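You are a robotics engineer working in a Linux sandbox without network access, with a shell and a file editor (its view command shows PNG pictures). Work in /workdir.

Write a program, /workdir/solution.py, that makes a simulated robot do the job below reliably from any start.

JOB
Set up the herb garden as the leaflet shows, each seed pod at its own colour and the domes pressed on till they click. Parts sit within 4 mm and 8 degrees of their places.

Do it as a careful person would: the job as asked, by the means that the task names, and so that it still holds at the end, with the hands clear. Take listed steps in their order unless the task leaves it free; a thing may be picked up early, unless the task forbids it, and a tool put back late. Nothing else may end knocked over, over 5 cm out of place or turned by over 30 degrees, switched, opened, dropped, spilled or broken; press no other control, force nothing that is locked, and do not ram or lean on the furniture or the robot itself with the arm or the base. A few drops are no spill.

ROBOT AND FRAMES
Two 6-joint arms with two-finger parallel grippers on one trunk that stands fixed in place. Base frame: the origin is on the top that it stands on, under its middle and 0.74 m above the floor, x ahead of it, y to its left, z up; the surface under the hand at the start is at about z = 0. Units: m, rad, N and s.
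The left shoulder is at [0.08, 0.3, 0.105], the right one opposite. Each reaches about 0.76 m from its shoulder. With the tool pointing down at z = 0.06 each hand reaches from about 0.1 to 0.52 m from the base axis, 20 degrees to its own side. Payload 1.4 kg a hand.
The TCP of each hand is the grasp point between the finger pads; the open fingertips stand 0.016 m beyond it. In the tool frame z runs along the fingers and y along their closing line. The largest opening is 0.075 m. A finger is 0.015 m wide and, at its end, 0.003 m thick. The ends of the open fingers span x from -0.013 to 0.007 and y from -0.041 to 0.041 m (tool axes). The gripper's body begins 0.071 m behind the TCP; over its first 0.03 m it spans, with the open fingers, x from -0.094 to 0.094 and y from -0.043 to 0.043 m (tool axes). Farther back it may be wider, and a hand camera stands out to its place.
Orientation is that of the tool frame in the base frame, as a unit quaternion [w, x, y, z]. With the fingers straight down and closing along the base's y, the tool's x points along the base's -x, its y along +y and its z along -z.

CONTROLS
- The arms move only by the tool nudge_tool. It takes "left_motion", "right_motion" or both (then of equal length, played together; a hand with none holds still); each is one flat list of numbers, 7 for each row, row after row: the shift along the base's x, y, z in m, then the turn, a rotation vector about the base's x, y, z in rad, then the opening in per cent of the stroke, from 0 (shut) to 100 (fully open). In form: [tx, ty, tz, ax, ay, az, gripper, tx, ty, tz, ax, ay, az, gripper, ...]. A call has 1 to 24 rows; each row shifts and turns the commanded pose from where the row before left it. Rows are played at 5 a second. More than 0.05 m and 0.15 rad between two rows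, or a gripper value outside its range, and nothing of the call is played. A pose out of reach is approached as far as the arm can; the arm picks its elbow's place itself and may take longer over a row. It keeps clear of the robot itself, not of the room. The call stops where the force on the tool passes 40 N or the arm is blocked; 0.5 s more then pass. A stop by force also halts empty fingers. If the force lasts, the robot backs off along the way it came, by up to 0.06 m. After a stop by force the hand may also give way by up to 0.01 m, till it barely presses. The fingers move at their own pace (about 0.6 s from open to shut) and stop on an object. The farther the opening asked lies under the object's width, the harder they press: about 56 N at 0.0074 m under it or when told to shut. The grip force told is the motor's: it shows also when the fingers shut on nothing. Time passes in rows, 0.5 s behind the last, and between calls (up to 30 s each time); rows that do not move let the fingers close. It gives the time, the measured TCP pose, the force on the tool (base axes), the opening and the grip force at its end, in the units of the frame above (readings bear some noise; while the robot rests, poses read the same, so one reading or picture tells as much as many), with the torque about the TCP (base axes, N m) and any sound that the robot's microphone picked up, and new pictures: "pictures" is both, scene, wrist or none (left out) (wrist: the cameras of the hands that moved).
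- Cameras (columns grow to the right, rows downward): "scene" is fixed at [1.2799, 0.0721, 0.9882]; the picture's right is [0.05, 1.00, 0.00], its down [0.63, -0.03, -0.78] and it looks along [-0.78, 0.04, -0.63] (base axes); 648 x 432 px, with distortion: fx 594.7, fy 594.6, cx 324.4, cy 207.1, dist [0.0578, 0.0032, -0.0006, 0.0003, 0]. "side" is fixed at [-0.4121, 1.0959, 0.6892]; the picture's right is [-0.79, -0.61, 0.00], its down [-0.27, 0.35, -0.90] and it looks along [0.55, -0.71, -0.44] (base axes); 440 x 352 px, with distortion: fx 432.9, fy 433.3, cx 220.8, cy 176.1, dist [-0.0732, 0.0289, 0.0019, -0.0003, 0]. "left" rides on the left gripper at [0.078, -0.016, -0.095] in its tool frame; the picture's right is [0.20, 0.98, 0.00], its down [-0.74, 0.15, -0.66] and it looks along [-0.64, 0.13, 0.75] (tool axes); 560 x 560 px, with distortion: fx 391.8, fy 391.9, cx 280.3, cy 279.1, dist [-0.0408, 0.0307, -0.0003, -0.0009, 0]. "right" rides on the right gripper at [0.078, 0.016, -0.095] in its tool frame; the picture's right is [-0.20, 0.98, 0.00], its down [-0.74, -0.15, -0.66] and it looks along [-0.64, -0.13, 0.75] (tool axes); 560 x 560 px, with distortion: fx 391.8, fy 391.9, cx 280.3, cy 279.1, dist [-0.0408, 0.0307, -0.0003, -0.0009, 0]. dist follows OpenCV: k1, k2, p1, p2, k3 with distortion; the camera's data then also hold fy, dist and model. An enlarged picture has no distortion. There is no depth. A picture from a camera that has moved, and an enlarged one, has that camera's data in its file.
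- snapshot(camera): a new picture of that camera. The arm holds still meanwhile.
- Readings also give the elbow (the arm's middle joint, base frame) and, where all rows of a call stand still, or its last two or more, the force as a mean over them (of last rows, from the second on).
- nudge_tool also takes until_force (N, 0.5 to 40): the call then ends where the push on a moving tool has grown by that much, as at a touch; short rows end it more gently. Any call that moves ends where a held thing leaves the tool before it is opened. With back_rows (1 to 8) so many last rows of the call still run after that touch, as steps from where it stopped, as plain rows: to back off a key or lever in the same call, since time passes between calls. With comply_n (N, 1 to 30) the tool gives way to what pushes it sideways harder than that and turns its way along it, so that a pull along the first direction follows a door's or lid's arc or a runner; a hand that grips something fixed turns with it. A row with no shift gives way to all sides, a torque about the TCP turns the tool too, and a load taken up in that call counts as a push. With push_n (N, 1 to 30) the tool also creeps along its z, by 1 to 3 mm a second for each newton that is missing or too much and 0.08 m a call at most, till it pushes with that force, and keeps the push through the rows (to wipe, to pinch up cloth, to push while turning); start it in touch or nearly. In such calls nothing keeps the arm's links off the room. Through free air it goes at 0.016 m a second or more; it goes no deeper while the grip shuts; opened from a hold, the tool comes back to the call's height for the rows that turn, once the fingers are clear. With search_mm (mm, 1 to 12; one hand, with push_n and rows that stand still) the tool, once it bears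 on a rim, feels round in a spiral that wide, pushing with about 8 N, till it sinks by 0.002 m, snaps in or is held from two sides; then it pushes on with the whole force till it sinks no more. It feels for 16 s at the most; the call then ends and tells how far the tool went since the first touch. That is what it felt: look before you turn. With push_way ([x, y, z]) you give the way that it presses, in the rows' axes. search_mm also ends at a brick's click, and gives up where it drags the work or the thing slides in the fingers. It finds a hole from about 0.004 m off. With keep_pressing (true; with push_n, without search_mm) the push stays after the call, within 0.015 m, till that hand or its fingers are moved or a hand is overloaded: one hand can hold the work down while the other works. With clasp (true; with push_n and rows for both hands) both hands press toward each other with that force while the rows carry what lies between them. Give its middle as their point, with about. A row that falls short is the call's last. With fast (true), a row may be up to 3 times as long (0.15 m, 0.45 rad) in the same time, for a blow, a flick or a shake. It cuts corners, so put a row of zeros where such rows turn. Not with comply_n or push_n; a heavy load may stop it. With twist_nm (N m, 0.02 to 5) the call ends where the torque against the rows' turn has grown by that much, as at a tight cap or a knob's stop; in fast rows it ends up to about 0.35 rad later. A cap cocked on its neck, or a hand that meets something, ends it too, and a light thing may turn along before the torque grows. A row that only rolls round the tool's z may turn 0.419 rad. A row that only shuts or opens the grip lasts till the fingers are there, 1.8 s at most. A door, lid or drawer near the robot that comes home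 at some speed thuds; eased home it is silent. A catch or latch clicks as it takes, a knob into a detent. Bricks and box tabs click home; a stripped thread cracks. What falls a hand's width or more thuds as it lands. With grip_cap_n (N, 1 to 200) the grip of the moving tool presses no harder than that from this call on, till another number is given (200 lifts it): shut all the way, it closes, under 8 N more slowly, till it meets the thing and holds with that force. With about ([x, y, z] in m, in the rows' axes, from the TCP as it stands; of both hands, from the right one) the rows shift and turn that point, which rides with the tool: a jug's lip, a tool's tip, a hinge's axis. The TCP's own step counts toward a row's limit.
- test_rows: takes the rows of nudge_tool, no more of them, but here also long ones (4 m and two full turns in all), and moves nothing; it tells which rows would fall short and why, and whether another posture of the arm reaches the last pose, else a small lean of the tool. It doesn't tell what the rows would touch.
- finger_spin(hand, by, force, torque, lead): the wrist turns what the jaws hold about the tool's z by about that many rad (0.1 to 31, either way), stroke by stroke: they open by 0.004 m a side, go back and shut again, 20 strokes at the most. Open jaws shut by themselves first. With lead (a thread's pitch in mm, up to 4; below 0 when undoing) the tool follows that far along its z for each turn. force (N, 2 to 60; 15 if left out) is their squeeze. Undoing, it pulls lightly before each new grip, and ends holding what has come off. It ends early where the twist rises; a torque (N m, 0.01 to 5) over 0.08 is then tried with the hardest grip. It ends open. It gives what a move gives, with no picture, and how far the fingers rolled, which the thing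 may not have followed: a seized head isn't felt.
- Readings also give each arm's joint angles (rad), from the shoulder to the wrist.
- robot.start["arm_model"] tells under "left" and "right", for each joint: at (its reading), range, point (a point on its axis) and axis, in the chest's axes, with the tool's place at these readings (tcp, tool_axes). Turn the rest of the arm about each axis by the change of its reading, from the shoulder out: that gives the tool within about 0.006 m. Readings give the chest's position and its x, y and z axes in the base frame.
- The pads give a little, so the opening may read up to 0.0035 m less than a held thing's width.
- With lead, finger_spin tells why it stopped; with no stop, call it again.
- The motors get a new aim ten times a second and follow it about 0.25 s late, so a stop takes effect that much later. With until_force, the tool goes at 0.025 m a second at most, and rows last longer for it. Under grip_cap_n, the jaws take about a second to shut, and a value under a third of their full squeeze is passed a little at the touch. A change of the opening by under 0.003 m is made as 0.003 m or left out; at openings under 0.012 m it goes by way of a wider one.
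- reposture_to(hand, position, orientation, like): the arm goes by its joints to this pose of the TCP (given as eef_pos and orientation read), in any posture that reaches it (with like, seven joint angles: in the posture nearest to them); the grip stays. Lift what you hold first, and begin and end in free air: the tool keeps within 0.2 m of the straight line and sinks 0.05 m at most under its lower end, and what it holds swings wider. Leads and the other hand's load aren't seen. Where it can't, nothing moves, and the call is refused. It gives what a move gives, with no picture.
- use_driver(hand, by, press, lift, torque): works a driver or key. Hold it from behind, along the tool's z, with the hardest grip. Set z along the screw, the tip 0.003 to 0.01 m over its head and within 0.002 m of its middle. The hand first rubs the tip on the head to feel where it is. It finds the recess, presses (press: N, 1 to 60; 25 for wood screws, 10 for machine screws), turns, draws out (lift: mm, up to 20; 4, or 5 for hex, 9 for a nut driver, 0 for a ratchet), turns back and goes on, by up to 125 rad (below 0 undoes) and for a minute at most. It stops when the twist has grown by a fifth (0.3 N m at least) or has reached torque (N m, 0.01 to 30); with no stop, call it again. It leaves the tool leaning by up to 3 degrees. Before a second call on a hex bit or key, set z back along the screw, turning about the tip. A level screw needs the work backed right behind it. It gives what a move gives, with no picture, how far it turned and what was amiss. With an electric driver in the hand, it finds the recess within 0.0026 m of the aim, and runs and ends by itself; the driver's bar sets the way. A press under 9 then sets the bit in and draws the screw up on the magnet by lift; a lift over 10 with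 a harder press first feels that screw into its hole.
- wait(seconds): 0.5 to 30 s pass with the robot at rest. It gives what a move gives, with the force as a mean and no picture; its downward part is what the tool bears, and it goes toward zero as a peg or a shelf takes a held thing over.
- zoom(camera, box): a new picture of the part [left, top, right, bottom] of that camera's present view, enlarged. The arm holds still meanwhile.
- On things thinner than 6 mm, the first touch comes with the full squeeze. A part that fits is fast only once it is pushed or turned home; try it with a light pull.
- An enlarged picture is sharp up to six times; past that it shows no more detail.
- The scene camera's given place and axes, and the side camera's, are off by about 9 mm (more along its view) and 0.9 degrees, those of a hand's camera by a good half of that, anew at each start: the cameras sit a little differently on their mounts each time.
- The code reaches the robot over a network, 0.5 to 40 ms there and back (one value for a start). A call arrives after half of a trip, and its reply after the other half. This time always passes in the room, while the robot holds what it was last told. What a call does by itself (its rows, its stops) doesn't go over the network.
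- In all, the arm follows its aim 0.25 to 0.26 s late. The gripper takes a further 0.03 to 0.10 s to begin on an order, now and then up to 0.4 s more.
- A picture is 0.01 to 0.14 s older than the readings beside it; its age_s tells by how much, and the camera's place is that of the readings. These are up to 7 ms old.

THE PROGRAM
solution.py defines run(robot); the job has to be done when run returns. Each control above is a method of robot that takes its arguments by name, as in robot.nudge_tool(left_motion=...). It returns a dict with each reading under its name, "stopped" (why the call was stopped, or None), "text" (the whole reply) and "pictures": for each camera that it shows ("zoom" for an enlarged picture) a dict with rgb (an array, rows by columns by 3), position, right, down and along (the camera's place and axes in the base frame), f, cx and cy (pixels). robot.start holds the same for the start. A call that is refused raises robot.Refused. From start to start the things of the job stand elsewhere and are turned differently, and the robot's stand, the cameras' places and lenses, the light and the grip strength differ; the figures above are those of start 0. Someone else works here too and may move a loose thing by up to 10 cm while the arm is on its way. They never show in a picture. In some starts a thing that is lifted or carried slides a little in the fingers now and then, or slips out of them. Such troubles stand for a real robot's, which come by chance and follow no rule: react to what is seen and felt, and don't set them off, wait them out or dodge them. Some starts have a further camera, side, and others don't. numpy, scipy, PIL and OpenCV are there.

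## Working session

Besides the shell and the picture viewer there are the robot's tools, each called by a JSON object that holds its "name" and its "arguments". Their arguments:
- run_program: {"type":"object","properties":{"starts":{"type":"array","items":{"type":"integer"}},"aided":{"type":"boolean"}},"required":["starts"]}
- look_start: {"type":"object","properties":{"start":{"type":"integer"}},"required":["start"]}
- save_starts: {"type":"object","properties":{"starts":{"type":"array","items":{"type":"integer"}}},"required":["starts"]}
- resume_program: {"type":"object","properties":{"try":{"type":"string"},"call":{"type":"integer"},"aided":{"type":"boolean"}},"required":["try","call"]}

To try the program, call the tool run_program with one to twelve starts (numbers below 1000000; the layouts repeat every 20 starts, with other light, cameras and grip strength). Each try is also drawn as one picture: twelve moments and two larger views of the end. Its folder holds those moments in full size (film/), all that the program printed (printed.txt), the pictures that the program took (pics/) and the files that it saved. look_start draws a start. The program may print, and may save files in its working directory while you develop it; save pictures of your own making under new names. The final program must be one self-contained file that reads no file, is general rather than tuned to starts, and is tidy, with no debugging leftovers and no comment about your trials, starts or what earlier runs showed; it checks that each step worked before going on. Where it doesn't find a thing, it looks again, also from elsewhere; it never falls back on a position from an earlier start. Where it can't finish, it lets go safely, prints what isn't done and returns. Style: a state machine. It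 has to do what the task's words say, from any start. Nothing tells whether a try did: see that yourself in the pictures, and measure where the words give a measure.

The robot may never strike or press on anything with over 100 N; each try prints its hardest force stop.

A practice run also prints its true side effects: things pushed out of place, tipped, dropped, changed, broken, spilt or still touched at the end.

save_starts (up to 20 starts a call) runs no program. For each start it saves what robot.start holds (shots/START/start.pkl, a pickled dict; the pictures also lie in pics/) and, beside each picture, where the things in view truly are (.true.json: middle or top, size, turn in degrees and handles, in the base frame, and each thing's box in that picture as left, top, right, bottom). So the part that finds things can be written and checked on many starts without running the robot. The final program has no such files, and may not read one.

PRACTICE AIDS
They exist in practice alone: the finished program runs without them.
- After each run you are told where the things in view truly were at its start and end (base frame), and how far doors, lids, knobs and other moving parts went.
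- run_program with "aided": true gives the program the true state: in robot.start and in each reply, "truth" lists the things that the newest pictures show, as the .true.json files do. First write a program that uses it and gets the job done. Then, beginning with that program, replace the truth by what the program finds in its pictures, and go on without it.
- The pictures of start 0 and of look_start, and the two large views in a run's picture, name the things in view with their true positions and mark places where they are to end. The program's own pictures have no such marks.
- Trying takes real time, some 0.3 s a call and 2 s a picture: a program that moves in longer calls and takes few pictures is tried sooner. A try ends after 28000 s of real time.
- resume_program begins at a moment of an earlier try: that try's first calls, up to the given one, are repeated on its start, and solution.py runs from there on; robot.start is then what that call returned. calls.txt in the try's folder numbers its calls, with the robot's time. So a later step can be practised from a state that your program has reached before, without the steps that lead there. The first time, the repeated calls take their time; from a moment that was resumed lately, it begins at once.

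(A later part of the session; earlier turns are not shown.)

```bash
cd /workdir && cat src/c_filter.py src/d_vision.py
```

```text
# ----------------------------------------------------------------------------------------------
# What is believed about the world: a tree of frames whose links are unknowns of one Kalman filter.

class Unknown:
    """Six uncertain numbers: a pose, or the offsets of an arm's joints."""

    def __init__(self, value):
        self.value = value

    def corrected(self, value, step):
        self.value = value + step if value.ndim == 1 else value @ exp(step)


class Filter:
    def __init__(self):
        self.unknowns, self.cov = [], np.zeros((0, 0))

    def slot(self, unknown):
        start = 6 * self.unknowns.index(unknown)
        return slice(start, start + 6)

    def add(self, value, sigma):
        self.unknowns.append(Unknown(value))
        self.cov = np.pad(self.cov, (0, 6))
        self.loosen(self.unknowns[-1], sigma)
        return self.unknowns[-1]

    def remove(self, unknown):
        slot = self.slot(unknown)
        self.cov = np.delete(np.delete(self.cov, slot, 0), slot, 1)
        self.unknowns.remove(unknown)

    def loosen(self, unknown, sigma, keep=1.0, pivot=(0, 0, 0)):
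        """Adds doubt to an unknown, with turns about a pivot; keep below 1 also forgets part of what was learnt about it."""
        slot, root = self.slot(unknown), adjoint(pose(pivot)) * sigma
        self.cov[slot] *= keep
        self.cov[:, slot] *= keep
        self.cov[slot, slot] += root @ root.T

    def values(self):
        return [unknown.value for unknown in self.unknowns]

    def state(self):
        return self.values(), self.cov.copy()

    def restore(self, state):
        self.assume(state[0], np.zeros(len(state[1])))
        self.cov = state[1].copy()

    def assume(self, values, step):
        for unknown, value, part in zip(self.unknowns, values, step.reshape(-1, 6)):
            unknown.corrected(value, part)

    def measure(self, jacobian, residual, sigma):
        reach = self.cov @ jacobian.T
        gain = reach @ np.linalg.inv(jacobian @ reach + np.diag(np.square(sigma)))
        self.assume(self.values(), gain @ residual)
        self.shrink(gain @ reach.T)

    def shrink(self, amount):
        self.cov = self.cov - (amount + amount.T) / 2


class Frame:
    """A pose that hangs on its parent's by an unknown."""

    def __init__(self, belief, parent, link):
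        self.belief, self.parent, self.link = belief, parent, link

    def parent_pose(self):
        return self.parent.pose() if self.parent else np.eye(4)

    def pose(self):
        return self.parent_pose() @ self.link.value

    def twists(self):
        return adjoint(self.pose())

    def jacobian(self):
        """How the pose moves, as a twist in the world, with the filter's unknowns."""
        result = self.parent.jacobian() if self.parent else np.zeros((6, len(self.belief.cov)))
        result[:, self.belief.slot(self.link)] += self.twists()
        return result

    def jacobian_from(self, other):
        """How the pose moves relative to another frame, as a twist in its own axes."""
        return adjoint(inverse(self.pose())) @ (self.jacobian() - (other.jacobian() if other else 0))

    def hang_on(self, parent):
        """Changes the parent and leaves the pose and all that is known about it as they are."""
        belief, slot, rows = self.belief, self.belief.slot(self.link), self.jacobian_from(parent)
        belief.cov[slot] = rows @ belief.cov
        belief.cov[:, slot] = belief.cov @ rows.T
        place, self.parent = self.pose(), parent
        self.link.value = inverse(self.parent_pose()) @ place

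    def put(self, parent, local, sigma):
        """Starts anew at a pose relative to a parent."""
        self.parent, self.link.value = parent, local
        self.belief.loosen(self.link, sigma, keep=0.0)

    def pin(self, other, local, sigma, axes=np.eye(4)):
        """Takes it as measured that the pose relative to another frame is this one; axes lead to those of sigma."""
        relative = inverse(other.pose()) @ self.pose() if other else self.pose()
        self.belief.measure(adjoint(axes) @ self.jacobian_from(other), adjoint(axes) @ log(inverse(relative) @ local), sigma)

    def turn_round(self):
        """Takes a thing that looks the same both ways to face the other way."""
        half_turn, slot = pose(rotation=rot(Z, np.pi)), self.belief.slot(self.link)
        self.link.value = self.link.value @ half_turn
        self.belief.cov[slot] = adjoint(half_turn) @ self.belief.cov[slot]
        self.belief.cov[:, slot] = self.belief.cov[:, slot] @ adjoint(half_turn).T

    def hangs_on(self, other):
        return self is other or (self.parent is not None and self.parent.hangs_on(other))


class JointFrame(Frame):
    """The tool on an arm's foot, at joint readings that are off by unknown offsets."""

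    def __init__(self, belief, parent, link, side, joints):
        super().__init__(belief, parent, link)
        self.side, self.joints = side, joints

    def pose(self):
        return self.parent_pose() @ forward(self.side, self.joints + self.link.value)[0]

    def twists(self):
        return adjoint(self.parent_pose()) @ joint_twists(self.side, self.joints + self.link.value)


@dataclass(eq=False)
class Thing:
    kind: str
    shape: Shape
    frame: Frame
    found: bool = False

    def points(self):
        return apply(self.frame.pose(), self.shape.points())

    def middle(self):
        return apply(self.frame.pose(), self.shape.extent()[0])


class Solids:
    """Convex solids in the world, for lines of sight and for clearance."""

    def __init__(self, placed_shapes):
        solids = [planes @ inverse(place) for place, shape in placed_shapes for planes in shape.solids]
        solids = solids or [np.array([[0, 0, 1.0, 1.0]])]
        self.planes = np.vstack(solids)
        self.starts = np.cumsum([0] + [len(planes) for planes in solids[:-1]])

    def heights(self, points):
        return points @ self.planes[:, :3].T + self.planes[:, 3]

    def distance(self, points):
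        return np.maximum.reduceat(self.heights(points), self.starts, axis=1).min(1)

    def hide(self, eye, points, grown):
        """Whether the solids, grown by so much, lie between the eye and each point."""
        if len(points) > 1000:
            return np.concatenate([self.hide(eye, half, grown) for half in np.array_split(points, 2)])
        height = self.heights(points) - grown
        slope = self.heights(eye) - grown - height
        crossing = -height / np.where(np.abs(slope) < 1e-12, 1e-12, slope)
        enter = np.maximum.reduceat(np.where(slope < 0, crossing, 0), self.starts, axis=1)
        leave = np.minimum.reduceat(np.where(slope < 0, 1, crossing), self.starts, axis=1)
        return (np.maximum(enter, 0) < np.minimum(leave, 1)).any(1)


# ----------------------------------------------------------------------------------------------
# Pictures, and fitting shapes to them.

# Red against blue, green against both, the tolerance of these, and the range of log brightness.
COLOURS = {
    "green": (-0.05, 0.69, 0.28, 4.0, 6.0), "purple": (-0.23, -0.58, 0.2, 4.0, 6.0),
    "yellow": (1.25, 0.54, 0.26, 4.2, 6.0), "pink": (0.32, -0.45, 0.18, 4.3, 6.0),
    "blue": (-0.85, 0.08, 0.35, 4.0, 6.0), "white": (0.04, 0.02, 0.2, 4.7, 6.0),
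    "slate": (-0.1, 0.01, 0.22, 4.2, 5.35), "black": (-0.02, 0.0, 0.25, 3.0, 4.9),
}
COLOUR_NAMES = [*COLOURS, "label", "not white"]
GRIPPER_GREY = np.array([1.03, 1.01, 0.95])
DIRECTIONS = 8
BLURS = np.array([1.0, 2.0, 4.0, 7.0])
HALF_CONTRAST = 0.035
RANDOM = np.random.default_rng(0)


def tones_of(rgb):
    """Log brightness, red against blue, and green against both."""
    red, green, blue = cv2.split(cv2.GaussianBlur(np.log(rgb.astype(np.float32) + 25), (0, 0), 0.8))
    return np.dstack([(red + green + blue) / 3, 1.3 * (red - blue), 1.5 * green - 0.75 * (red + blue)])


class View:
    """A picture, the frame of its camera, the gains that undo its colour cast, and the robot's solids at that moment."""

    def __init__(self, picture, camera, balance, robot_solids):
        self.rgb, self.camera, self.balance, self.robot_solids = picture["rgb"], camera, balance, robot_solids
        self.focal = np.array([picture["f"], picture.get("fy", picture["f"])])
        self.centre = np.array([picture["cx"], picture["cy"]])
        self.distortion = np.array(picture.get("dist", np.zeros(5)), float)
        self.size = np.array(self.rgb.shape[1::-1])
        self.tones, self.maps = tones_of(self.rgb), {}

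    def project(self, points):
        """Pixels of points that are given in the camera's axes."""
        depth = np.maximum(points[..., 2], MM)
        x, y = np.clip(points[..., 0] / depth, -1.3, 1.3), np.clip(points[..., 1] / depth, -1.3, 1.3)
        k1, k2, p1, p2, k3 = self.distortion
        r = x * x + y * y
        radial = 1 + r * (k1 + r * (k2 + r * k3))
        return np.stack([x * radial + 2 * p1 * x * y + p2 * (r + 2 * x * x),
                         y * radial + p1 * (r + 2 * y * y) + 2 * p2 * x * y], -1) * self.focal + self.centre

    def inside(self, pixels, border=4):
        return ((pixels > border) & (pixels < self.size - 1 - border)).all(-1)

    def covered(self):
        """Which of every fourth pixel the robot takes up."""
        grid = np.stack(np.meshgrid(*(np.arange(2, n, 4) for n in self.size)), -1)
        camera, slopes = self.camera.pose(), (grid.reshape(-1, 2) - self.centre) / self.focal
        rays = np.column_stack([slopes, np.ones(len(slopes))]) @ camera[:3, :3].T
        ends = camera[:3, 3] + rays * (camera[2, 3] - 0.03) / np.maximum(-rays[:, 2:], 0.05)
        return self.robot_solids.hide(camera[:3, 3], ends, 2 * MM).reshape(grid.shape[:2])

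    def shows(self, pixels):
        """Whether these pixels lie in the picture and are not taken up by the robot."""
        column, row = (np.clip(pixels[..., k], 0, self.size[k] - 3).astype(np.int32) // 4 for k in (0, 1))
        return self.inside(pixels) & ~self.covered[row, column]

    def edge_maps(self):
        dx, dy = (cv2.Sobel(self.tones, cv2.CV_32F, *order) / 8 for order in ((1, 0), (0, 1)))
        xx, xy, yy = (dx * dx).sum(2), (dx * dy).sum(2), (dy * dy).sum(2)
        angles = np.arange(DIRECTIONS, dtype=np.float32) * np.pi / DIRECTIONS
        along = [np.sqrt(np.abs(c * c * xx + 2 * c * s * xy + s * s * yy)) for c, s in zip(np.cos(angles), np.sin(angles))]
        strengths = [np.maximum(along[k] - 1.3 * along[k - DIRECTIONS // 2], 0) for k in range(DIRECTIONS)]
        return [strength / (strength + HALF_CONTRAST) for strength in strengths]

    def colour_maps(self):
        """How well each pixel matches each colour; a strong colour may show deeper or paler than it is listed."""
        (light, a, b), maps = cv2.split(tones_of(np.minimum(self.rgb * self.balance, 255 * self.balance.min()))), []
        for a0, b0, tolerance, low, high in COLOURS.values():
            depth = math.hypot(a0, b0)
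            scale = np.maximum(np.hypot(a, b) / depth, 0.75) if depth > 0.4 else 1
            maps.append(np.exp(-((a / scale - a0) ** 2 + (b / scale - b0) ** 2) / (2 * tolerance ** 2))
                        * np.clip(np.minimum(light - low, high - light) / 0.3 + 0.5, 0, 1))
        return maps + [np.max(maps[:len(POD_COLOURS)], axis=0), 1 - maps[COLOUR_NAMES.index("white")]]

    def evidence(self, layers, pixels, blur):
        """From 0 to 1: an edge of some direction, or a colour, near these pixels."""
        blur = BLURS[np.abs(np.log(BLURS / max(blur, 0.1))).argmin()]
        if not self.maps:
            self.maps[0] = [(layer * 255).astype(np.uint8) for layer in self.edge_maps() + self.colour_maps()]
        if blur not in self.maps:
            disc = cv2.getStructuringElement(cv2.MORPH_ELLIPSE, (2 * int(blur / 2) + 1,) * 2)
            self.maps[blur] = np.array([cv2.GaussianBlur(cv2.dilate(layer, disc), (0, 0), 0.7 * blur)
                                        for layer in self.maps[0]])
        column, row = (np.clip(pixels[..., k] + 0.5, 0, self.size[k] - 1).astype(np.int32) for k in (0, 1))
        return self.maps[blur][layers, row, column] * np.float32(1 / 255)

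    def nearest_edges(self, pixels, normals, reach):
        """For each point the offset along its normal to the most likely edge, and how clear that is."""
        span = int(np.ceil(reach)) + 1
        steps = np.arange(-span - 1, span + 2)
        lines = pixels[:, None] + steps[:, None] * normals[:, None]
        tangents = normals[:, None, ::-1] * [1, -1]
        profile = sum(cv2.remap(self.tones, (lines + k * tangents).astype(np.float32), None, cv2.INTER_LINEAR,
                                borderMode=cv2.BORDER_REPLICATE) for k in (-2, 0, 2)) / 3
        slope = np.linalg.norm(profile[:, 2:] - profile[:, :-2], axis=2) / 2
        before, here, after = slope[:, :-2], slope[:, 1:-1], slope[:, 2:]
        clarity = (here >= after) * (here > before) * (here > 0.01) * here / (here + HALF_CONTRAST)
        offsets = steps[2:-2] + np.clip((before - after) / np.minimum(2 * (before - 2 * here + after), -1e-9), -0.5, 0.5)
        best = np.arange(len(pixels)), (clarity * np.exp(-0.5 * (offsets / (0.6 * reach)) ** 2)).argmax(1)
        return offsets[best], clarity[best]


def direction_layers(tangents):
    return np.round(np.arctan2(-tangents[..., 0], tangents[..., 1]) * DIRECTIONS / np.pi).astype(int) % DIRECTIONS


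def colour_layers(shape):
    return DIRECTIONS + np.array([COLOUR_NAMES.index(colour) for colour in shape.colours], int)


class Sight:
    """One thing as one view should show it. slack is how far its picture lies off the filter's pose."""

    def __init__(self, view, thing):
        self.view, self.thing, self.slack = view, thing, np.zeros(6)
        self.shown = self.spots_shown = None

    def relative(self):
        return inverse(self.view.camera.pose()) @ self.thing.frame.pose() @ exp(self.slack)

    def choose_points(self, solids):
        """Notes which points of the shape are in plain view."""
        view, shape, relative = self.view, self.thing.shape, self.relative()
        camera, eye = view.camera.pose(), inverse(relative)[:3, 3]
        points, _, weights = shape.outline(eye)
        seen = apply(relative, np.vstack([points, shape.spots[:, :3]]))
        shown = np.r_[weights > 0, shape.facing(eye)] & (seen[:, 2] > 0.03) & view.inside(view.project(seen))
        if self.thing.frame.pose()[2, 3] < 20 * MM and not KINDS[self.thing.kind].flat:
            shown[:len(points)] &= points[:, 2] > TRAY_DEPTH
        total = max(weights.sum(), 1e-9)
        if shown.any():
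            world = apply(camera @ relative @ exp(-self.slack) @ inverse(relative), seen[shown])
            hidden = solids.hide(camera[:3, 3], world, -0.7 * MM)
            if self.thing.kind != "gripper":
                hidden |= view.robot_solids.hide(camera[:3, 3], apply(camera, seen[shown]), 0.5 * MM)
            shown[shown] = ~hidden
        self.shown, self.spots_shown = np.flatnonzero(shown[:len(points)]), np.flatnonzero(shown[len(points):])
        self.amount = weights[self.shown].sum()
        self.share = self.amount / total

    def project(self):
        """Pixels of the shown edge points and spots, and how they move with a twist of the thing."""
        view, shape, relative = self.view, self.thing.shape, self.relative()
        points, tangents, self.weights = (a[self.shown] for a in shape.outline(inverse(relative)[:3, 3]))
        count, points = len(points), np.vstack([points, shape.spots[self.spots_shown, :3]])
        seen = apply(relative, points)
        self.pixels = view.project(seen)
        slopes = np.stack([view.project(seen + 1e-5 * axis) - self.pixels for axis in relative[:3, :3].T], -1) / 1e-5
        self.motion = np.concatenate([slopes, np.cross(points[:, None], slopes)], -1)
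        tangents = unit(np.einsum("nij,nj->ni", slopes[:count], tangents))
        self.normals = tangents[:, ::-1] * [1, -1]
        self.layers = np.r_[direction_layers(tangents), colour_layers(shape)[self.spots_shown]]
        self.tolerance = np.hypot(0.6, 0.3 * MM * view.focal[0] / np.median(seen[:, 2]))

    def match(self, reach):
        count = len(self.shown)
        self.offsets, self.clarity = self.view.nearest_edges(self.pixels[:count], self.normals, reach * self.tolerance)
        self.rows = np.einsum("ni,nij->nj", self.normals, self.motion[:count])

    def normal_equations(self, step):
        misfit = (self.offsets - self.rows @ step) / self.tolerance
        weights = self.weights * self.clarity / (1 + misfit ** 2) / (1.5 * self.tolerance) ** 2
        return (self.rows.T * weights) @ self.rows, (self.rows.T * weights) @ self.offsets

    def support(self):
        """From 0 to 1: how well the edges, and how well the colours, are borne out."""
        count = len(self.shown)
        evidence = self.view.evidence(self.layers, self.pixels, 1.0)
        hits = np.exp(-0.5 * (self.offsets / self.tolerance) ** 2) * (self.clarity > 0) * np.minimum(evidence[:count] / 0.3, 1)
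        return hits @ self.weights / max(self.weights.sum(), 1e-9), evidence[count:].mean() if len(evidence) > count + 2 else 1.0

    def pixels_of(self, points):
        return self.view.project(apply(self.relative(), points))

    def borne_out(self):
        edges, colours = self.support()
        return edges > 0.62 or (edges > 0.3 and colours > 0.15)


def search(sights, roots):
    """Finds where the sights lie within their doubt; roots turn standard normal numbers into their twists.

    Returns the best such numbers and the directions among them that were searched."""
    view = sights[0].view
    motion = np.concatenate([sight.motion @ root for sight, root in zip(sights, roots)])
    pixels, layers = (np.concatenate([getattr(sight, name) for sight in sights]) for name in ("pixels", "layers"))
    weights = np.concatenate([np.r_[sight.weights, np.ones(len(sight.spots_shown))] for sight in sights])
    picked = RANDOM.permutation(len(pixels))[:500]
    motion, pixels, layers, weights = motion[picked], pixels[picked], layers[picked], weights[picked] / weights[picked].sum()
    edges, colours = weights * (layers < DIRECTIONS), (layers >= DIRECTIONS) / ((layers >= DIRECTIONS).sum() + 2)
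    _, sizes, ways = np.linalg.svd((motion * np.sqrt(weights)[:, None, None]).reshape(-1, motion.shape[2]), full_matrices=False)
    tolerance = np.mean([sight.tolerance for sight in sights])
    count = min(6, int((sizes > 0.6 * tolerance).sum()))
    if not count:
        return np.zeros(motion.shape[2]), ways[:0]
    sizes, ways = sizes[:count], ways[:count]
    motion = (motion @ ways.T).reshape(-1, count).astype(np.float32)
    blur = np.clip(sizes[0] / 4, tolerance, BLURS[-1])
    samples = RANDOM.normal(0, 1.4, (2500 if sizes[0] > 8 * tolerance else 700, count))
    for _ in range(3 + int(np.log(blur / tolerance) / np.log(1.4))):
        moved = pixels.astype(np.float32) + (samples.astype(np.float32) @ motion.T).reshape(len(samples), -1, 2)
        evidence = view.evidence(layers, moved, blur)
        scores = (evidence @ edges) * (1 + evidence @ colours) - 0.003 * (samples ** 2).sum(1)
        best = samples[np.argsort(-scores)[:30]]
        children = np.repeat(best, 15, 0)
        samples = np.vstack([best, children + RANDOM.normal(size=children.shape) * np.minimum(0.7 * blur / sizes, 0.7)])
        blur = max(blur / 1.4, 0.7 * tolerance)
    return best[0] @ ways, ways


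class Fit:
    """Fits things to a view and corrects the filter by those that the picture bears out."""

    SLACK = spread(0.12, 0.12)

    def __init__(self, belief, view, things, others=()):
        self.belief, self.view = belief, view
        self.bystanders = [thing for thing in (*things, *others) if not thing.shape.clear and thing.kind != "gripper"]
        self.prior, self.step = belief.values(), np.zeros(len(belief.cov))
        self.sights = [Sight(view, thing) for thing in things]
        self.seen, self.missed = {}, {}
        self.choose_points()
        if self.sights:
            self.locate()
            self.choose_points()
        for reach in (4, 3):
            self.refine(reach)
        self.drop_unsupported()
        for reach in (3, 2.5):
            self.refine(reach)
        self.seen = {sight.thing: sight for sight in self.sights}
        if self.sights:
            belief.shrink(self.gained)
        else:
            belief.assume(self.prior, 0 * self.step)

    def support(self, thing):
        return self.seen[thing].support()[0] if thing in self.seen else 0.0

    def tint(self, thing):
        return self.seen[thing].support()[1] if thing in self.seen else 0.0

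    def share(self, thing):
        """How much of the thing's outline should be in plain view."""
        sight = self.seen.get(thing) or self.missed.get(thing)
        return sight.share if sight else 0.0

    def lacks(self, thing):
        """Whether the picture should show a thing plainly and does not."""
        return thing in self.missed and self.share(thing) > 0.35 and self.missed[thing].support()[0] < 0.3

    def choose_points(self):
        solids = Solids([(thing.frame.pose(), thing.shape) for thing in self.bystanders])
        for sight in self.sights:
            sight.choose_points(solids)
        self.sights = [sight for sight in self.sights if sight.amount > 12 and sight.share > 0.08]

    def linearised(self):
        jacobian = np.vstack([sight.thing.frame.jacobian_from(self.view.camera) for sight in self.sights])
        reach = self.belief.cov @ jacobian.T
        return jacobian, reach, np.tile(self.SLACK ** 2, len(self.sights))

    def locate(self):
        """A coarse search: first for all things together, then for each one within what doubt is left."""
        jacobian, reach, _ = self.linearised()
        variances, axes = np.linalg.eigh(jacobian @ reach)
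        keep = variances > 1e-12
        roots = (axes[:, keep] * np.sqrt(variances[keep])).reshape(len(self.sights), 6, -1)
        for sight in self.sights:
            sight.project()
        best, ways = search(self.sights, roots)
        self.step = reach @ (axes[:, keep] / np.sqrt(variances[keep])) @ best
        self.belief.assume(self.prior, self.step)
        for sight, root in zip(self.sights, roots):
            rest = root - 0.9 * root @ ways.T @ ways
            sight.project()
            sight.slack = rest @ search([sight], [rest])[0]

    def refine(self, reach_in_tolerances):
        if not self.sights:
            return
        for sight in self.sights:
            sight.project()
            sight.match(reach_in_tolerances)
        jacobian, reach, slack = self.linearised()
        doubt = jacobian @ reach + np.diag(slack)
        start = jacobian @ self.step + np.concatenate([sight.slack for sight in self.sights])
        size, change = len(start), np.zeros(len(start))
        information, pull = np.zeros((size, size)), np.zeros(size)
        for _ in range(5):
            for k, sight in zip(range(0, size, 6), self.sights):
                information[k:k + 6, k:k + 6], pull[k:k + 6] = sight.normal_equations(change[k:k + 6])
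            system = np.eye(size) + information @ doubt
            weights = np.linalg.solve(system, information @ start + pull)
            change = doubt @ weights - start
        self.step, self.gained = reach @ weights, reach @ np.linalg.solve(system, information) @ reach.T
        self.belief.assume(self.prior, self.step)
        for sight, part in zip(self.sights, (slack * weights).reshape(-1, 6)):
            sight.slack = part

    def drop_unsupported(self):
        for sight in self.sights:
            sight.project()
            sight.match(2.5)
        self.missed = {sight.thing: sight for sight in self.sights if not sight.borne_out()}
        self.sights = [sight for sight in self.sights if sight.thing not in self.missed]


class Scan:
    """Searches a view for a shape that rests in some attitude. A place is a row of x, y, z and heading."""

    def __init__(self, shape, view, rest, headings):
        self.shape, self.view, self.rest, self.headings = shape, view, rest, headings
        self.camera = view.camera.pose()
        points = apply(rest, shape.points())
        self.middle, self.radius = shape.extent()
        self.swing = np.hypot(*points[:, :2].T).max()
        self.step = np.clip(self.radius / 8, 6 * MM, 12 * MM)

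    def pose(self, place):
        return pose(place[:3], rot(Z, place[3])) @ self.rest

    def score(self, places, shape, blur, edges=True):
        """From 0 to 1 for each place. Every colour of the shape has to be there, and so has its outline."""
        if len(places) > 4000:
            parts = np.array_split(places, len(places) // 4000 + 1)
            return np.concatenate([self.score(part, shape, blur, edges) for part in parts])
        view, turns = self.view, Rotation.from_rotvec(places[:, 3:] * Z).as_matrix()
        axes = (turns @ self.rest[:3, :3]).transpose(0, 2, 1) @ self.camera[:3, :3]
        offsets = apply(inverse(self.camera), places[:, :3] + turns @ self.rest[:3, 3])[:, None]
        eyes = -(offsets @ axes.transpose(0, 2, 1))[:, 0]
        blur *= view.focal[0] / np.median(np.linalg.norm(eyes - self.middle, axis=1))
        layers = colour_layers(shape)
        groups = (layers[:, None] == np.unique(layers)).astype(float)
        pixels = view.project(shape.spots[:, :3] @ axes + offsets)
        shown = shape.facing(eyes) & view.shows(pixels)
        tint = (((view.evidence(layers, pixels, blur / 2) * shown) @ groups + 0.3) / (shown @ groups + 1)).prod(1)
        if not edges:
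            return tint
        points, tangents, weights = shape.outline(eyes)
        seen, tangents = points @ axes + offsets, tangents @ axes
        tangents = tangents[..., :2] * seen[..., 2:] - seen[..., :2] * tangents[..., 2:]
        pixels = view.project(seen)
        shown = weights * view.shows(pixels) / np.maximum(weights.sum(1, keepdims=True), 1e-9)
        outline = (view.evidence(direction_layers(tangents), pixels, blur) * shown).sum(1) / (shown.sum(1) + 0.3)
        return outline * tint ** (0.5 / max(groups.shape[1], 1))

    def places(self, low, high, taken):
        """A grid of the places between two corners that lie in the picture, neither in nor behind the taken solids."""
        heights = np.unique(low[2] + (high[2] - low[2]) * np.array([0.2, 0.8]))
        grid = np.stack(np.meshgrid(*(np.arange(low[k], high[k], self.step) for k in (0, 1)), heights), -1).reshape(-1, 3)
        lift = Z * apply(self.rest, self.middle)[2]
        seen = apply(inverse(self.camera), grid + lift)
        grid = grid[(seen[:, 2] > 0.05) & self.view.inside(self.view.project(seen))]
        if self.radius < 0.1:
            grid = grid[~taken.hide(self.camera[:3, 3], grid + lift, 2 * MM)]
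        turns = np.arange(0, self.headings, min(1.3 * self.step / self.swing, 30 * DEG)) if self.headings else np.zeros(1)
        return np.column_stack([np.repeat(grid, len(turns), 0), np.tile(turns - self.headings / 2, len(grid))])

    def best(self, low, high, taken, count):
        """The most likely poses between two corners, with their scores."""
        places, step, seeds = self.places(low, high, taken), self.step, []
        if not len(places):
            return []
        rough = self.score(places, self.shape.thinned(20), step, edges=not len(self.shape.spots))
        places = places[np.argsort(-rough)[:2500]]
        places = places[np.argsort(-self.score(places, self.shape.thinned(70), 0.6 * step))]
        while len(places) and len(seeds) < count:
            seeds.append(places[0])
            places = places[np.linalg.norm((places - places[0]) * [1, 1, 0, self.swing], axis=1) > 3.5 * step]
        return [self.polish(seed, low[2], high[2]) for seed in seeds]

    def polish(self, place, lowest, highest):
        best, score = place[None], 0.0
        scale = np.array([1, 1, 1.3, bool(self.headings) / min(self.swing, 0.1)])
        for size in self.step * np.array([0.7, 0.45, 0.3, 0.2]):
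            places = np.repeat(best, 96 // len(best), 0)
            places = np.vstack([best, places + RANDOM.normal(size=places.shape) * size * scale])
            places[:, 2] = np.clip(places[:, 2], lowest, highest)
            scores = self.score(places, self.shape.thinned(130), max(0.7 * size, self.radius / 50))
            best, score = places[np.argsort(-scores)[:6]], scores.max()
        return score, self.pose(best[0])
```

```bash
cd /workdir && cat src/e_arm.py src/f_plan.py
```

```text
# ----------------------------------------------------------------------------------------------
# The arms.

HAND_TRANSIENT = spread(0.7, 0.22)
FRICTION_LAG = np.array([0.3, 0.9, 0.5, 0.4, 0.42, 0.42]) * DEG
SOFTNESS = 1.1 * MM    # by which the command lies below the tool for each newton that it pushes with
FULL_WIDTH = 75 * MM
WIND_UP = 10 * MM


class Trouble(Exception):
    """Something has not gone as planned."""


class Slipped(Trouble):
    """The held part has left the fingers."""


class Blocked(Trouble):
    """The arm was stopped, or cannot get where it should go."""


class Unseen(Trouble):
    """A thing is not where it was."""


def camera_pose(picture):
    u, _, v = np.linalg.svd(np.column_stack([picture["right"], picture["down"], picture["along"]]))
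    return pose(picture["position"], u @ v)


def camera_mount(side):
    return camera_pose({"position": (0.078, -0.016 * side, -0.095), "right": (0.2016 * side, 0.9795, 0),
                        "down": (-0.7393, 0.1522 * side, -0.6559), "along": (-0.6425, 0.1322 * side, 0.7548)})


class Arm:
    """An arm's frames in the filter, and its motion in joint readings."""

    def __init__(self, name, belief, reply):
        self.name, self.side, self.belief = name, SIDES[name], belief

        def link(parent, value, sigma):
            return Frame(belief, parent, belief.add(value, sigma))

        self.foot = link(None, foot(self.side), spread((6, 6, 4), 0.7))
        offsets = belief.add(np.zeros(6), np.array([1, 1.5, 1.5, 2.5, 2.5, 2.5]) * DEG)
        self.chain = JointFrame(belief, self.foot, offsets, self.side, np.zeros(6))
        self.flange = link(self.chain, np.eye(4), spread(1.5, 0.5))
        self.hand = link(self.flange, np.eye(4), HAND_TRANSIENT)
        self.camera = link(self.hand, camera_mount(self.side), spread((3.2, 3.2, 5.5), 0.25))
        self.balance = np.ones(3)
        self.chain.joints = np.delete(reply[name + "_joint angles"], 2)
        self.read(reply)
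        self.opening, self.held, self.least_width = FULL_WIDTH, None, 0.0
        self.command, self.way = self.joints, np.zeros(6)

    @property
    def joints(self):
        return self.chain.joints

    def read(self, reply):
        """Takes the readings over; the tool's position refines the coarsely rounded joint angles."""
        q = np.delete(reply[self.name + "_joint angles"], 2)
        slopes = tool_slopes(self.side, q)
        miss = reply[self.name + "_eef_pos"] - (foot(self.side) @ forward(self.side, q)[0])[:3, 3]
        q = q + slopes.T @ np.linalg.solve(slopes @ slopes.T + 0.1 * np.eye(3), miss)
        moved = np.abs(q - self.joints).max()
        if moved > 0.15 * DEG:
            keep = 0.9 * np.exp(-moved / (25 * DEG))
            self.hand.link.value = exp(keep * log(self.hand.link.value))
            self.belief.loosen(self.hand.link, HAND_TRANSIENT * np.sqrt(1 - keep ** 2), keep)
        self.chain.joints = q
        self.width, self.force = reply[self.name + "_width"], np.array(reply[self.name + "_wrist_force"])

    def tool_at(self, q):
        """Where the tool truly is at these readings."""
        return self.foot.pose() @ forward(self.side, q + self.chain.link.value)[0] @ self.tool_error()

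    def tool_error(self):
        return self.flange.link.value @ self.hand.link.value

    def joints_for(self, tool):
        """The readings at which the tool truly is at this pose, or None."""
        q = backward(self.side, inverse(self.foot.pose()) @ tool @ inverse(self.tool_error()))
        return None if q is None else q - self.chain.link.value

    def placed_shapes(self, q, whole=True):
        """The solids of the hand at these readings and, if the whole arm is wanted, of its links and camera."""
        hand = self.tool_at(q)
        placed = [(hand, gripper_shape(self.width))]
        if whole:
            links, corners = Shape(), np.vstack([np.eye(3), -np.eye(3)])
            points = forward(self.side, q + self.chain.link.value)[1][:5] / MM
            for start, end in zip(points, points[1:]):
                links.solid(np.vstack([start + 62 * corners, end + 62 * corners]))
            rod = apply(inverse(self.foot.pose()) @ hand, np.array([(86, -18 * self.side, -104), (0, 0, -140)]) * MM) / MM
            links.solid(np.vstack([rod[0] + 25 * corners, rod[1] + 10 * corners]))
            placed.append((self.foot.pose(), links))
        return placed

    def balls(self, q, opening):
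        """Centres and radii of balls that cover the hand and forearm at these readings, and the hand's gap to the upper arm."""
        centres, radii = hand_balls(self.side, round(opening, 3))
        centres = apply(self.tool_at(q), centres)
        shoulder, elbow, wrist = apply(self.foot.pose(), forward(self.side, q + self.chain.link.value)[1][1:4])
        along = np.clip((centres - shoulder) @ (elbow - shoulder) / UPPER_ARM ** 2, -0.4, 1)
        gap = (np.linalg.norm(centres - shoulder - along[:, None] * (elbow - shoulder), axis=1) - radii).min() - 44 * MM
        links = [wrist + (elbow - wrist) * share for share in (0, 0.3, 0.6)]
        return np.vstack([centres, links]), np.r_[radii, [45 * MM] * 3], gap


@functools.lru_cache(maxsize=None)
def hand_balls(side, opening):
    half = opening / MM / 2
    finger = [(4, 1.7, 14.7, 2.2), (-5.5, 1.7, 12.5, 2.2), *((x, 2.7, 3, 3) for x in (4, -5, -14)),
              *((x, 4, -11, 4.5) for x in (3, -7, -16, -25)), *((x, 7, -27, 8) for x in (-1, -18, -35)),
              *((x, 11, -45, 12) for x in (-5, -27, -50))]
    balls = [(x, g * (half + y), z, r) for x, y, z, r in finger for g in (1, -1)]
    balls += [(x, g * (half + 20), -72, 22) for x in (-70, -38, -6) for g in (-1, -0.33, 0.33, 1)]
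    balls += [(-44, 0, -120, 42), (-44, 0, -175, 45), (86, -18 * side, -104, 21), (45, -10 * side, -122, 14)]
    balls = np.array(balls) * MM
    return balls[:, :3], balls[:, 3]


class Rig:
    """The robot's controls: moves that allow for the joints' friction, and pictures."""

    def __init__(self, robot, belief):
        self.robot, self.belief = robot, belief
        self.arms = [Arm(name, belief, robot.start) for name in SIDES]
        self.reply, self.clicks = robot.start, 0

    def other(self, arm):
        return self.arms[1 - self.arms.index(arm)]

    def call(self, control, **arguments):
        try:
            reply = getattr(self.robot, control)(**arguments)
        except self.robot.Refused as refusal:
            for arm in self.arms:
                arm.command = arm.joints
            raise Blocked from refusal
        self.clicks += any(sound in str(reply.get("heard")) for sound in ("snap", "click"))
        return reply

    def send(self, arm, commands, **options):
        """Sends joint commands as the rows of one call. Returns whether they were all played."""
        rows, before = [], forward(arm.side, arm.command)[0]
        for arm.command in commands:
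            after = forward(arm.side, arm.command)[0]
            rows += [*(after - before)[:3, 3], *rotvec(after[:3, :3] @ before[:3, :3].T), 100 * arm.opening / FULL_WIDTH]
            before = after
        self.reply = self.call("nudge_tool", **{arm.name + "_motion": [float(v) for v in rows]}, **options)
        for each in self.arms:
            each.read(self.reply)
        if self.reply["stopped"]:
            arm.command, arm.way = arm.joints, np.zeros(6)
        return not self.reply["stopped"]

    def play(self, arm, commands, **options):
        """Plays any number of joint commands and minds the held part. Returns False where an expected touch ends them."""
        commands = [q for a, b in zip([arm.command, *commands], commands) for q in joint_path(arm.side, a, b, 0.045, 0.135)]
        played = all(self.send(arm, commands[k:k + 24], **options) for k in range(0, len(commands), 24))
        if arm.held and not played:
            self.send(arm, [arm.command] * 4)
        if arm.held and arm.width < arm.least_width:
            raise Slipped
        if not played and not {"until_force", "push_n"} & set(options):
            raise Blocked
        return played

    def follow(self, arm, path, **options):
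        """Leads the joint readings along a path; each command lies ahead by the friction's lag.

        Rows are relative, so in free air the next ones also make up for what is left of the way."""
        commands, before, run = [], arm.joints, np.zeros(6)
        for q in path:
            way = np.where(np.abs(q - before) > 0.02 * DEG, np.sign(q - before), arm.way)
            run = np.where(way == arm.way, run, 0) + np.abs(q - before)
            arm.way, before = way, q
            commands.append(q + way * FRICTION_LAG)
        played = self.play(arm, commands + commands[-1:], **options)
        if "until_force" not in options:
            left = path[-1] - arm.joints
            arm.command = arm.command - left + np.clip(left, -DEG, DEG) * np.where(run > 0.3 * DEG, 0.2, 0.6)
        return played

    def sweep(self, arm, *stops):
        """Moves by the joints through some waypoints, easing in and out."""
        path = [arm.joints]
        for stop in stops:
            path += joint_path(arm.side, path[-1], stop, 0.0044, 0.015)
        count = len(path) // 5 + 2
        shares = (1 - np.cos(np.pi * np.arange(1, count + 1) / count)) / 2
        self.follow(arm, [path[round(share * (len(path) - 1))] for share in shares])

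    def glide(self, arm, tool, step=8 * MM, **options):
        """Moves the tool along a straight line, as far as the arm reaches."""
        start = arm.hand.pose()
        travel, turn = (tool - start)[:3, 3], rotvec(tool[:3, :3] @ start[:3, :3].T)
        count = int(max(np.linalg.norm(travel) / step, np.linalg.norm(turn) / 0.06)) + 1
        path = [arm.joints_for(pose(start[:3, 3] + travel * k / count, rot(unit(turn), np.linalg.norm(turn) * k / count) @ start[:3, :3]))
                for k in range(1, count + 1)]
        path = list(itertools.takewhile(lambda q: margin(q) > 0.015, path))
        if path:
            self.follow(arm, path, **options)

    def settle(self, arm, tool, onward, point, tolerance):
        """Brings a point that rides with the tool to its goal, with the joints wound up for going onward."""
        goal, ahead = (arm.joints_for(pose(onward * length) @ tool) for length in (0, WIND_UP))
        if min(margin(goal), margin(ahead)) < 0:
            raise Blocked
        back = goal - np.where(ahead > goal, 1, -1) * np.maximum(np.abs(ahead - goal), 0.45 * DEG)
        back = np.clip(back, JOINTS_LOW + 0.01, JOINTS_HIGH - 0.01)
        for _ in range(4):
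            self.follow(arm, joint_path(arm.side, arm.joints, back, 0.008, 0.05) + [back, (back + goal) / 2, goal, goal])
            miss = apply(arm.hand.pose(), point) - apply(tool, point)
            if np.linalg.norm(np.cross(miss, onward)) < tolerance and abs(miss @ onward) < 2 * MM:
                break
            if np.linalg.norm(miss) > 4 * MM and np.linalg.norm(arm.force) > 16:
                raise Blocked

    def withdraw(self, arm, tool):
        """Glides to a pose, and once more if the arm falls short of it."""
        for _ in range(2):
            if np.linalg.norm((tool - arm.hand.pose())[:3, 3]) > 5 * MM:
                self.glide(arm, tool)

    def lower(self, arm, tool):
        """Glides down to a pose or until something bears the tool; a stop that friction alone has made doesn't count."""
        for _ in range(3):
            self.glide(arm, tool, step=4 * MM, until_force=12)
            if not self.reply["stopped"] or arm.force[2] > 7:
                break

    def press(self, arm, force, **options):
        """Pushes down with a force, which stays until it is eased."""
        self.play(arm, [arm.command] * 12, push_n=force, push_way=[0.0, 0.0, -1.0], **options)
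        arm.command = arm.joints
        self.belief.loosen(arm.hand.link, HAND_TRANSIENT)

    def ease(self, arm):
        """Takes the downward push off the soft joints."""
        for _ in range(3):
            sunk = backward(arm.side, raised(forward(arm.side, arm.joints)[0], -SOFTNESS * arm.force[2]))
            if arm.force[2] < 4 or sunk is None:
                break
            arm.command = sunk
            self.play(arm, [(sunk + arm.joints) / 2, arm.joints, arm.joints])
        arm.command, arm.way = arm.joints, np.zeros(6)

    def open_to(self, arm, opening, force=None):
        """Moves the fingers. That shakes the joints free of their friction, so the commands first give up their lead."""
        if arm.way.any():
            arm.way = np.zeros(6)
            self.play(arm, [arm.joints])
        arm.opening = float(np.clip(opening, 0, FULL_WIDTH))
        options = {"grip_cap_n": force} if force else {}
        self.play(arm, [arm.command] * (5 if force else 2), **options)

    def view(self, arm, keep=False):
        """A new picture from a hand's camera. A kept view stays valid after the arm moves."""
        picture, camera = self.call("snapshot", camera=arm.name)["pictures"][arm.name], arm.camera
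        if keep:
            chain = JointFrame(self.belief, arm.foot, arm.chain.link, arm.side, arm.joints)
            hand = Frame(self.belief, Frame(self.belief, chain, arm.flange.link), self.belief.add(np.eye(4), HAND_TRANSIENT))
            camera = Frame(self.belief, hand, arm.camera.link)
        solids = Solids([placed for each in self.arms for placed in each.placed_shapes(each.joints, each is not arm)])
        return View(picture, camera, arm.balance, solids)


def joint_path(side, start, goal, step, turn):
    """Even steps of the joints, none of which shifts or turns the tool by much more than is given."""
    tools = [forward(side, start + (goal - start) * k / 6)[0] for k in range(7)]
    size = max(max(np.linalg.norm((b - a)[:3, 3]) / step, np.linalg.norm(rotvec(b[:3, :3] @ a[:3, :3].T)) / turn)
               for a, b in zip(tools, tools[1:]))
    count = int(6 * size) + 1
    return [start + (goal - start) * k / count for k in range(1, count + 1)]


# ----------------------------------------------------------------------------------------------
# Where the arms may go.

PAD = np.array([-1.5, 0, 12]) * MM    # the middle of the pads, in tool axes
FINGERTIP = np.array([5.95, 0, 16.9]) * MM
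STANDOFF = 40 * MM
LIFT = 22 * MM
PLAY = 14 * MM       # by which the fingers open wider than a part


class Room:
    """The space that is free for one arm: clear of the things, the table, the other arm and what may stand around."""

    def __init__(self, arm, things, other_shapes, bounds, floor):
        self.arm, self.bounds, self.floor = arm, bounds, floor
        self.solids = Solids([(thing.frame.pose(), thing.shape) for thing in things])
        self.other = Solids(other_shapes)
        self.load = np.zeros((0, 3))
        if arm.held:
            self.load = apply(inverse(arm.hand.pose()) @ arm.held.frame.pose(), arm.held.shape.points())

    def clearance(self, q, opening, loaded=False):
        centres, radii, own_gap = self.arm.balls(q, opening)
        if loaded:
            centres = np.vstack([centres, apply(self.arm.tool_at(q), self.load)])
            radii = np.r_[radii, np.zeros(len(self.load))]
        # The leaflet leans behind the parts, other things may lie beside them, and a mast stands between the arms.
        (x, y, z), (low, high) = centres.T, self.bounds
        behind = high[0] + 0.05 + 0.35 * z - x
        beside = np.maximum(np.minimum(y - low[1], high[1] - y) + 0.11, z - 0.1)
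        gaps = [self.solids.distance(centres), self.other.distance(centres) - 15 * MM, z - self.floor, behind, beside, np.hypot(x, y) - 0.06]
        return min((np.min(gaps, axis=0) - radii).min(), 2 * own_gap)

    def climb(self, q, height):
        """Waypoints that lift the tool to a height: straight up while the arm reaches, then tilting and drawing in."""
        tool, path, effort = self.arm.tool_at(q), [q], 0
        out = unit((tool - self.arm.foot.pose())[:3, 3] * [1, 1, 0])
        lifts = list(np.arange(height - tool[2, 3], 0, -20 * MM))
        while lifts and effort < 30:
            place = tool[:3, 3] + Z * lifts[-1] - out * effort * 3 * MM
            lifted = self.arm.joints_for(pose(place, rot(np.cross(out, Z), effort * 1.5 * DEG) @ tool[:3, :3]))
            if margin(lifted) > 0.05:
                path.append(lifted)
                lifts.pop()
            else:
                effort += 1
        return path

    def route(self, goal):
        """The legs of a way up, across and down to a goal, at the height that is clearest for its length."""
        arm, options = self.arm, []
        opening = max(arm.opening, arm.width)
        for height in (0, 0.12, 0.15, 0.175, 0.2, 0.23, 0.26, 0.3, 0.34):
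            up, down = self.climb(arm.joints, height), self.climb(goal, height)[::-1]
            stops = up + down
            gaps = np.array([self.clearance(q, opening, True) for a, b in zip(stops, stops[1:])
                             for q in joint_path(arm.side, a, b, 0.012, 0.07)])
            cost = (np.maximum(1 - gaps / (30 * MM), 0) ** 3 + 0.003).sum()
            options.append((cost, height, [leg for leg in (up[1:], down[:1], down[1:]) if leg]))
        return min(options)[2]

    def lookout(self, point, distance, roll, slant=0.0):
        """Joints from which the hand's camera has a point in the free half of its picture, or None."""
        arm, options = self.arm, []
        toward = point - arm.foot.pose()[:3, 3]
        grid = itertools.product((-20, 0, 20), range(0, 51, 5), range(-90, 91, 30), (0.7, 0.85, 1, 1.2, 1.4, 1.7))
        for turn, tilt, spin, scale in grid:
            rotation = pointing(np.arctan2(toward[1], toward[0]) + turn * DEG, tilt * DEG) @ rot(Z, spin * DEG)
            tool = pose(rotation=rotation)
            tool[:3, 3] = point - apply(tool @ arm.camera.link.value, unit((0, -0.33, 1)) * distance * scale)
            q = arm.joints_for(tool)
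            if margin(q) > 0.08 and np.linalg.norm((tool - arm.foot.pose())[:2, 3]) > 0.14:
                cost = abs(turn) / 80 + abs(tilt - slant / DEG) / 25 + abs(spin - roll / DEG) / 60 + 2 * abs(np.log(scale))
                options.append((cost, len(options), q))
        return next((q for *_, q in sorted(options) if self.clearance(q, FULL_WIDTH, True) > 20 * MM), None)

    def effort(self, tool, opening, rise):
        """How awkward it is to work at a pose, to back off from it and to rise from it; inf where it can't be done."""
        joints = [self.arm.joints_for(place) for place in (tool, raised(tool, rise + 10 * MM), backed(tool, STANDOFF))]
        slack = min(margin(q) for q in joints)
        if slack < 0.06:
            return np.inf
        gap = min(self.clearance(q, opening) for q in joints)
        if gap < 1 * MM:
            return np.inf
        return 0.06 / min(slack, 0.4) + 6 * MM / min(gap, 12 * MM) + 0.25 * abs(joints[0][5]) + 0.5 * abs(joints[0][4] - np.pi / 2)


def backed(tool, distance):
    return tool @ pose(-distance * Z)


def parking(arm):
    out = 35 * DEG * arm.side
    return backward(arm.side, pose(rot(Z, out) @ (0.24, 0, 0.25), pointing(out, 25 * DEG)))


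def parked(arm):
    return np.abs(arm.joints - parking(arm)).max() < 5 * DEG


@dataclass
class Plan:
    cost: float
    arm: Arm
    grip: Grip
    tool: np.ndarray    # the tool in the part's frame
    goal: np.ndarray    # where the part is to go
    hover: float


def plan_transfer(rooms, spec, start, goal, hover, steepest, whim=0.0):
    """The easiest way for one of the arms to take a part at its start and bring it to its goal, or None.

    whim blurs the costs, so that a second attempt need not repeat the first."""
    best, itself = None, Solids([(np.eye(4), spec.shape)])
    for tilt, grip, room in itertools.product(np.arange(0, steepest + DEG, 5 * DEG), spec.grips, rooms):
        base, opening = tilt / (20 * DEG), grip.width * MM + PLAY
        if best and best.cost < base + 1.5:
            break
        middle = np.array(grip.point) * MM + Z * ((FINGERTIP - PAD) @ (np.sin(tilt), 0, np.cos(tilt)))
        tools = [pose(middle, pointing(azimuth * DEG, tilt)) @ pose(-PAD) for azimuth in grip.azimuths]
        centres, radii = hand_balls(room.arm.side, opening)
        takes = [room.effort(start @ tool, opening, LIFT) if (itself.distance(apply(tool, centres)) > radii).all() else np.inf
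                 for tool in tools]
        if min(takes) == np.inf:
            continue
        puts = [room.effort(goal @ tool, opening, hover) for tool in tools]
        takes, puts = (costs + whim * RANDOM.random(len(tools)) for costs in (takes, puts))
        for i, j in itertools.product(range(len(tools)), repeat=2):
            turn = (grip.azimuths[j] - grip.azimuths[i]) * DEG
            cost = base + takes[i] + puts[j]
            if cost < (best.cost if best else np.inf) and spec.turnable(turn):
                best = Plan(cost, room.arm, grip, tools[i], goal @ pose(rotation=rot(Z, turn)), hover)
    return best


def plan_press(rooms, point):
    """The arm and the tool's rotation, as upright as may be, for pressing a point with the shut fingertips."""
    options = []
    for room, tilt, azimuth in itertools.product(rooms, np.arange(-10, 61, 5) * DEG, np.arange(-90, 91, 15) * DEG):
        rotation = pointing(azimuth, tilt)
        cost = room.effort(pose(point + 10 * MM * Z, rotation) @ pose(-FINGERTIP), 0.0, 15 * MM)
        options.append((cost + abs(tilt + 5 * DEG) / (10 * DEG), len(options), room.arm, rotation))
    if min(options)[0] == np.inf:
        raise Blocked
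    return min(options)[2:]


def plan_staging(rooms, spec, start, goal, spots, steepest):
    """The first leg of a way by one of some flat spots, where the part is set down turned and taken anew, or None."""
    best, middle = None, apply(start, np.array(spec.grips[0].point) * MM)
    lowest = apply(start, spec.shape.points())[:, 2].min()
    for spot, turn in itertools.product(spots, np.arange(-180, 180, 30) * DEG):
        stage = pose(spot) @ pose(rotation=rot(Z, turn)) @ pose(-np.r_[middle[:2], lowest]) @ start
        if rooms[0].solids.distance(apply(stage, spec.shape.points())).min() < 8 * MM:
            continue
        second = plan_transfer(rooms, spec, stage, goal, spec.hover * MM, steepest)
        first = second and plan_transfer(rooms, spec, start, stage, LIFT, steepest)
        cost = first.cost + second.cost + abs(turn) * (1 if spec.large else 0.2) if first else np.inf
        if cost < (best[0] if best else np.inf):
            best = cost, first
```

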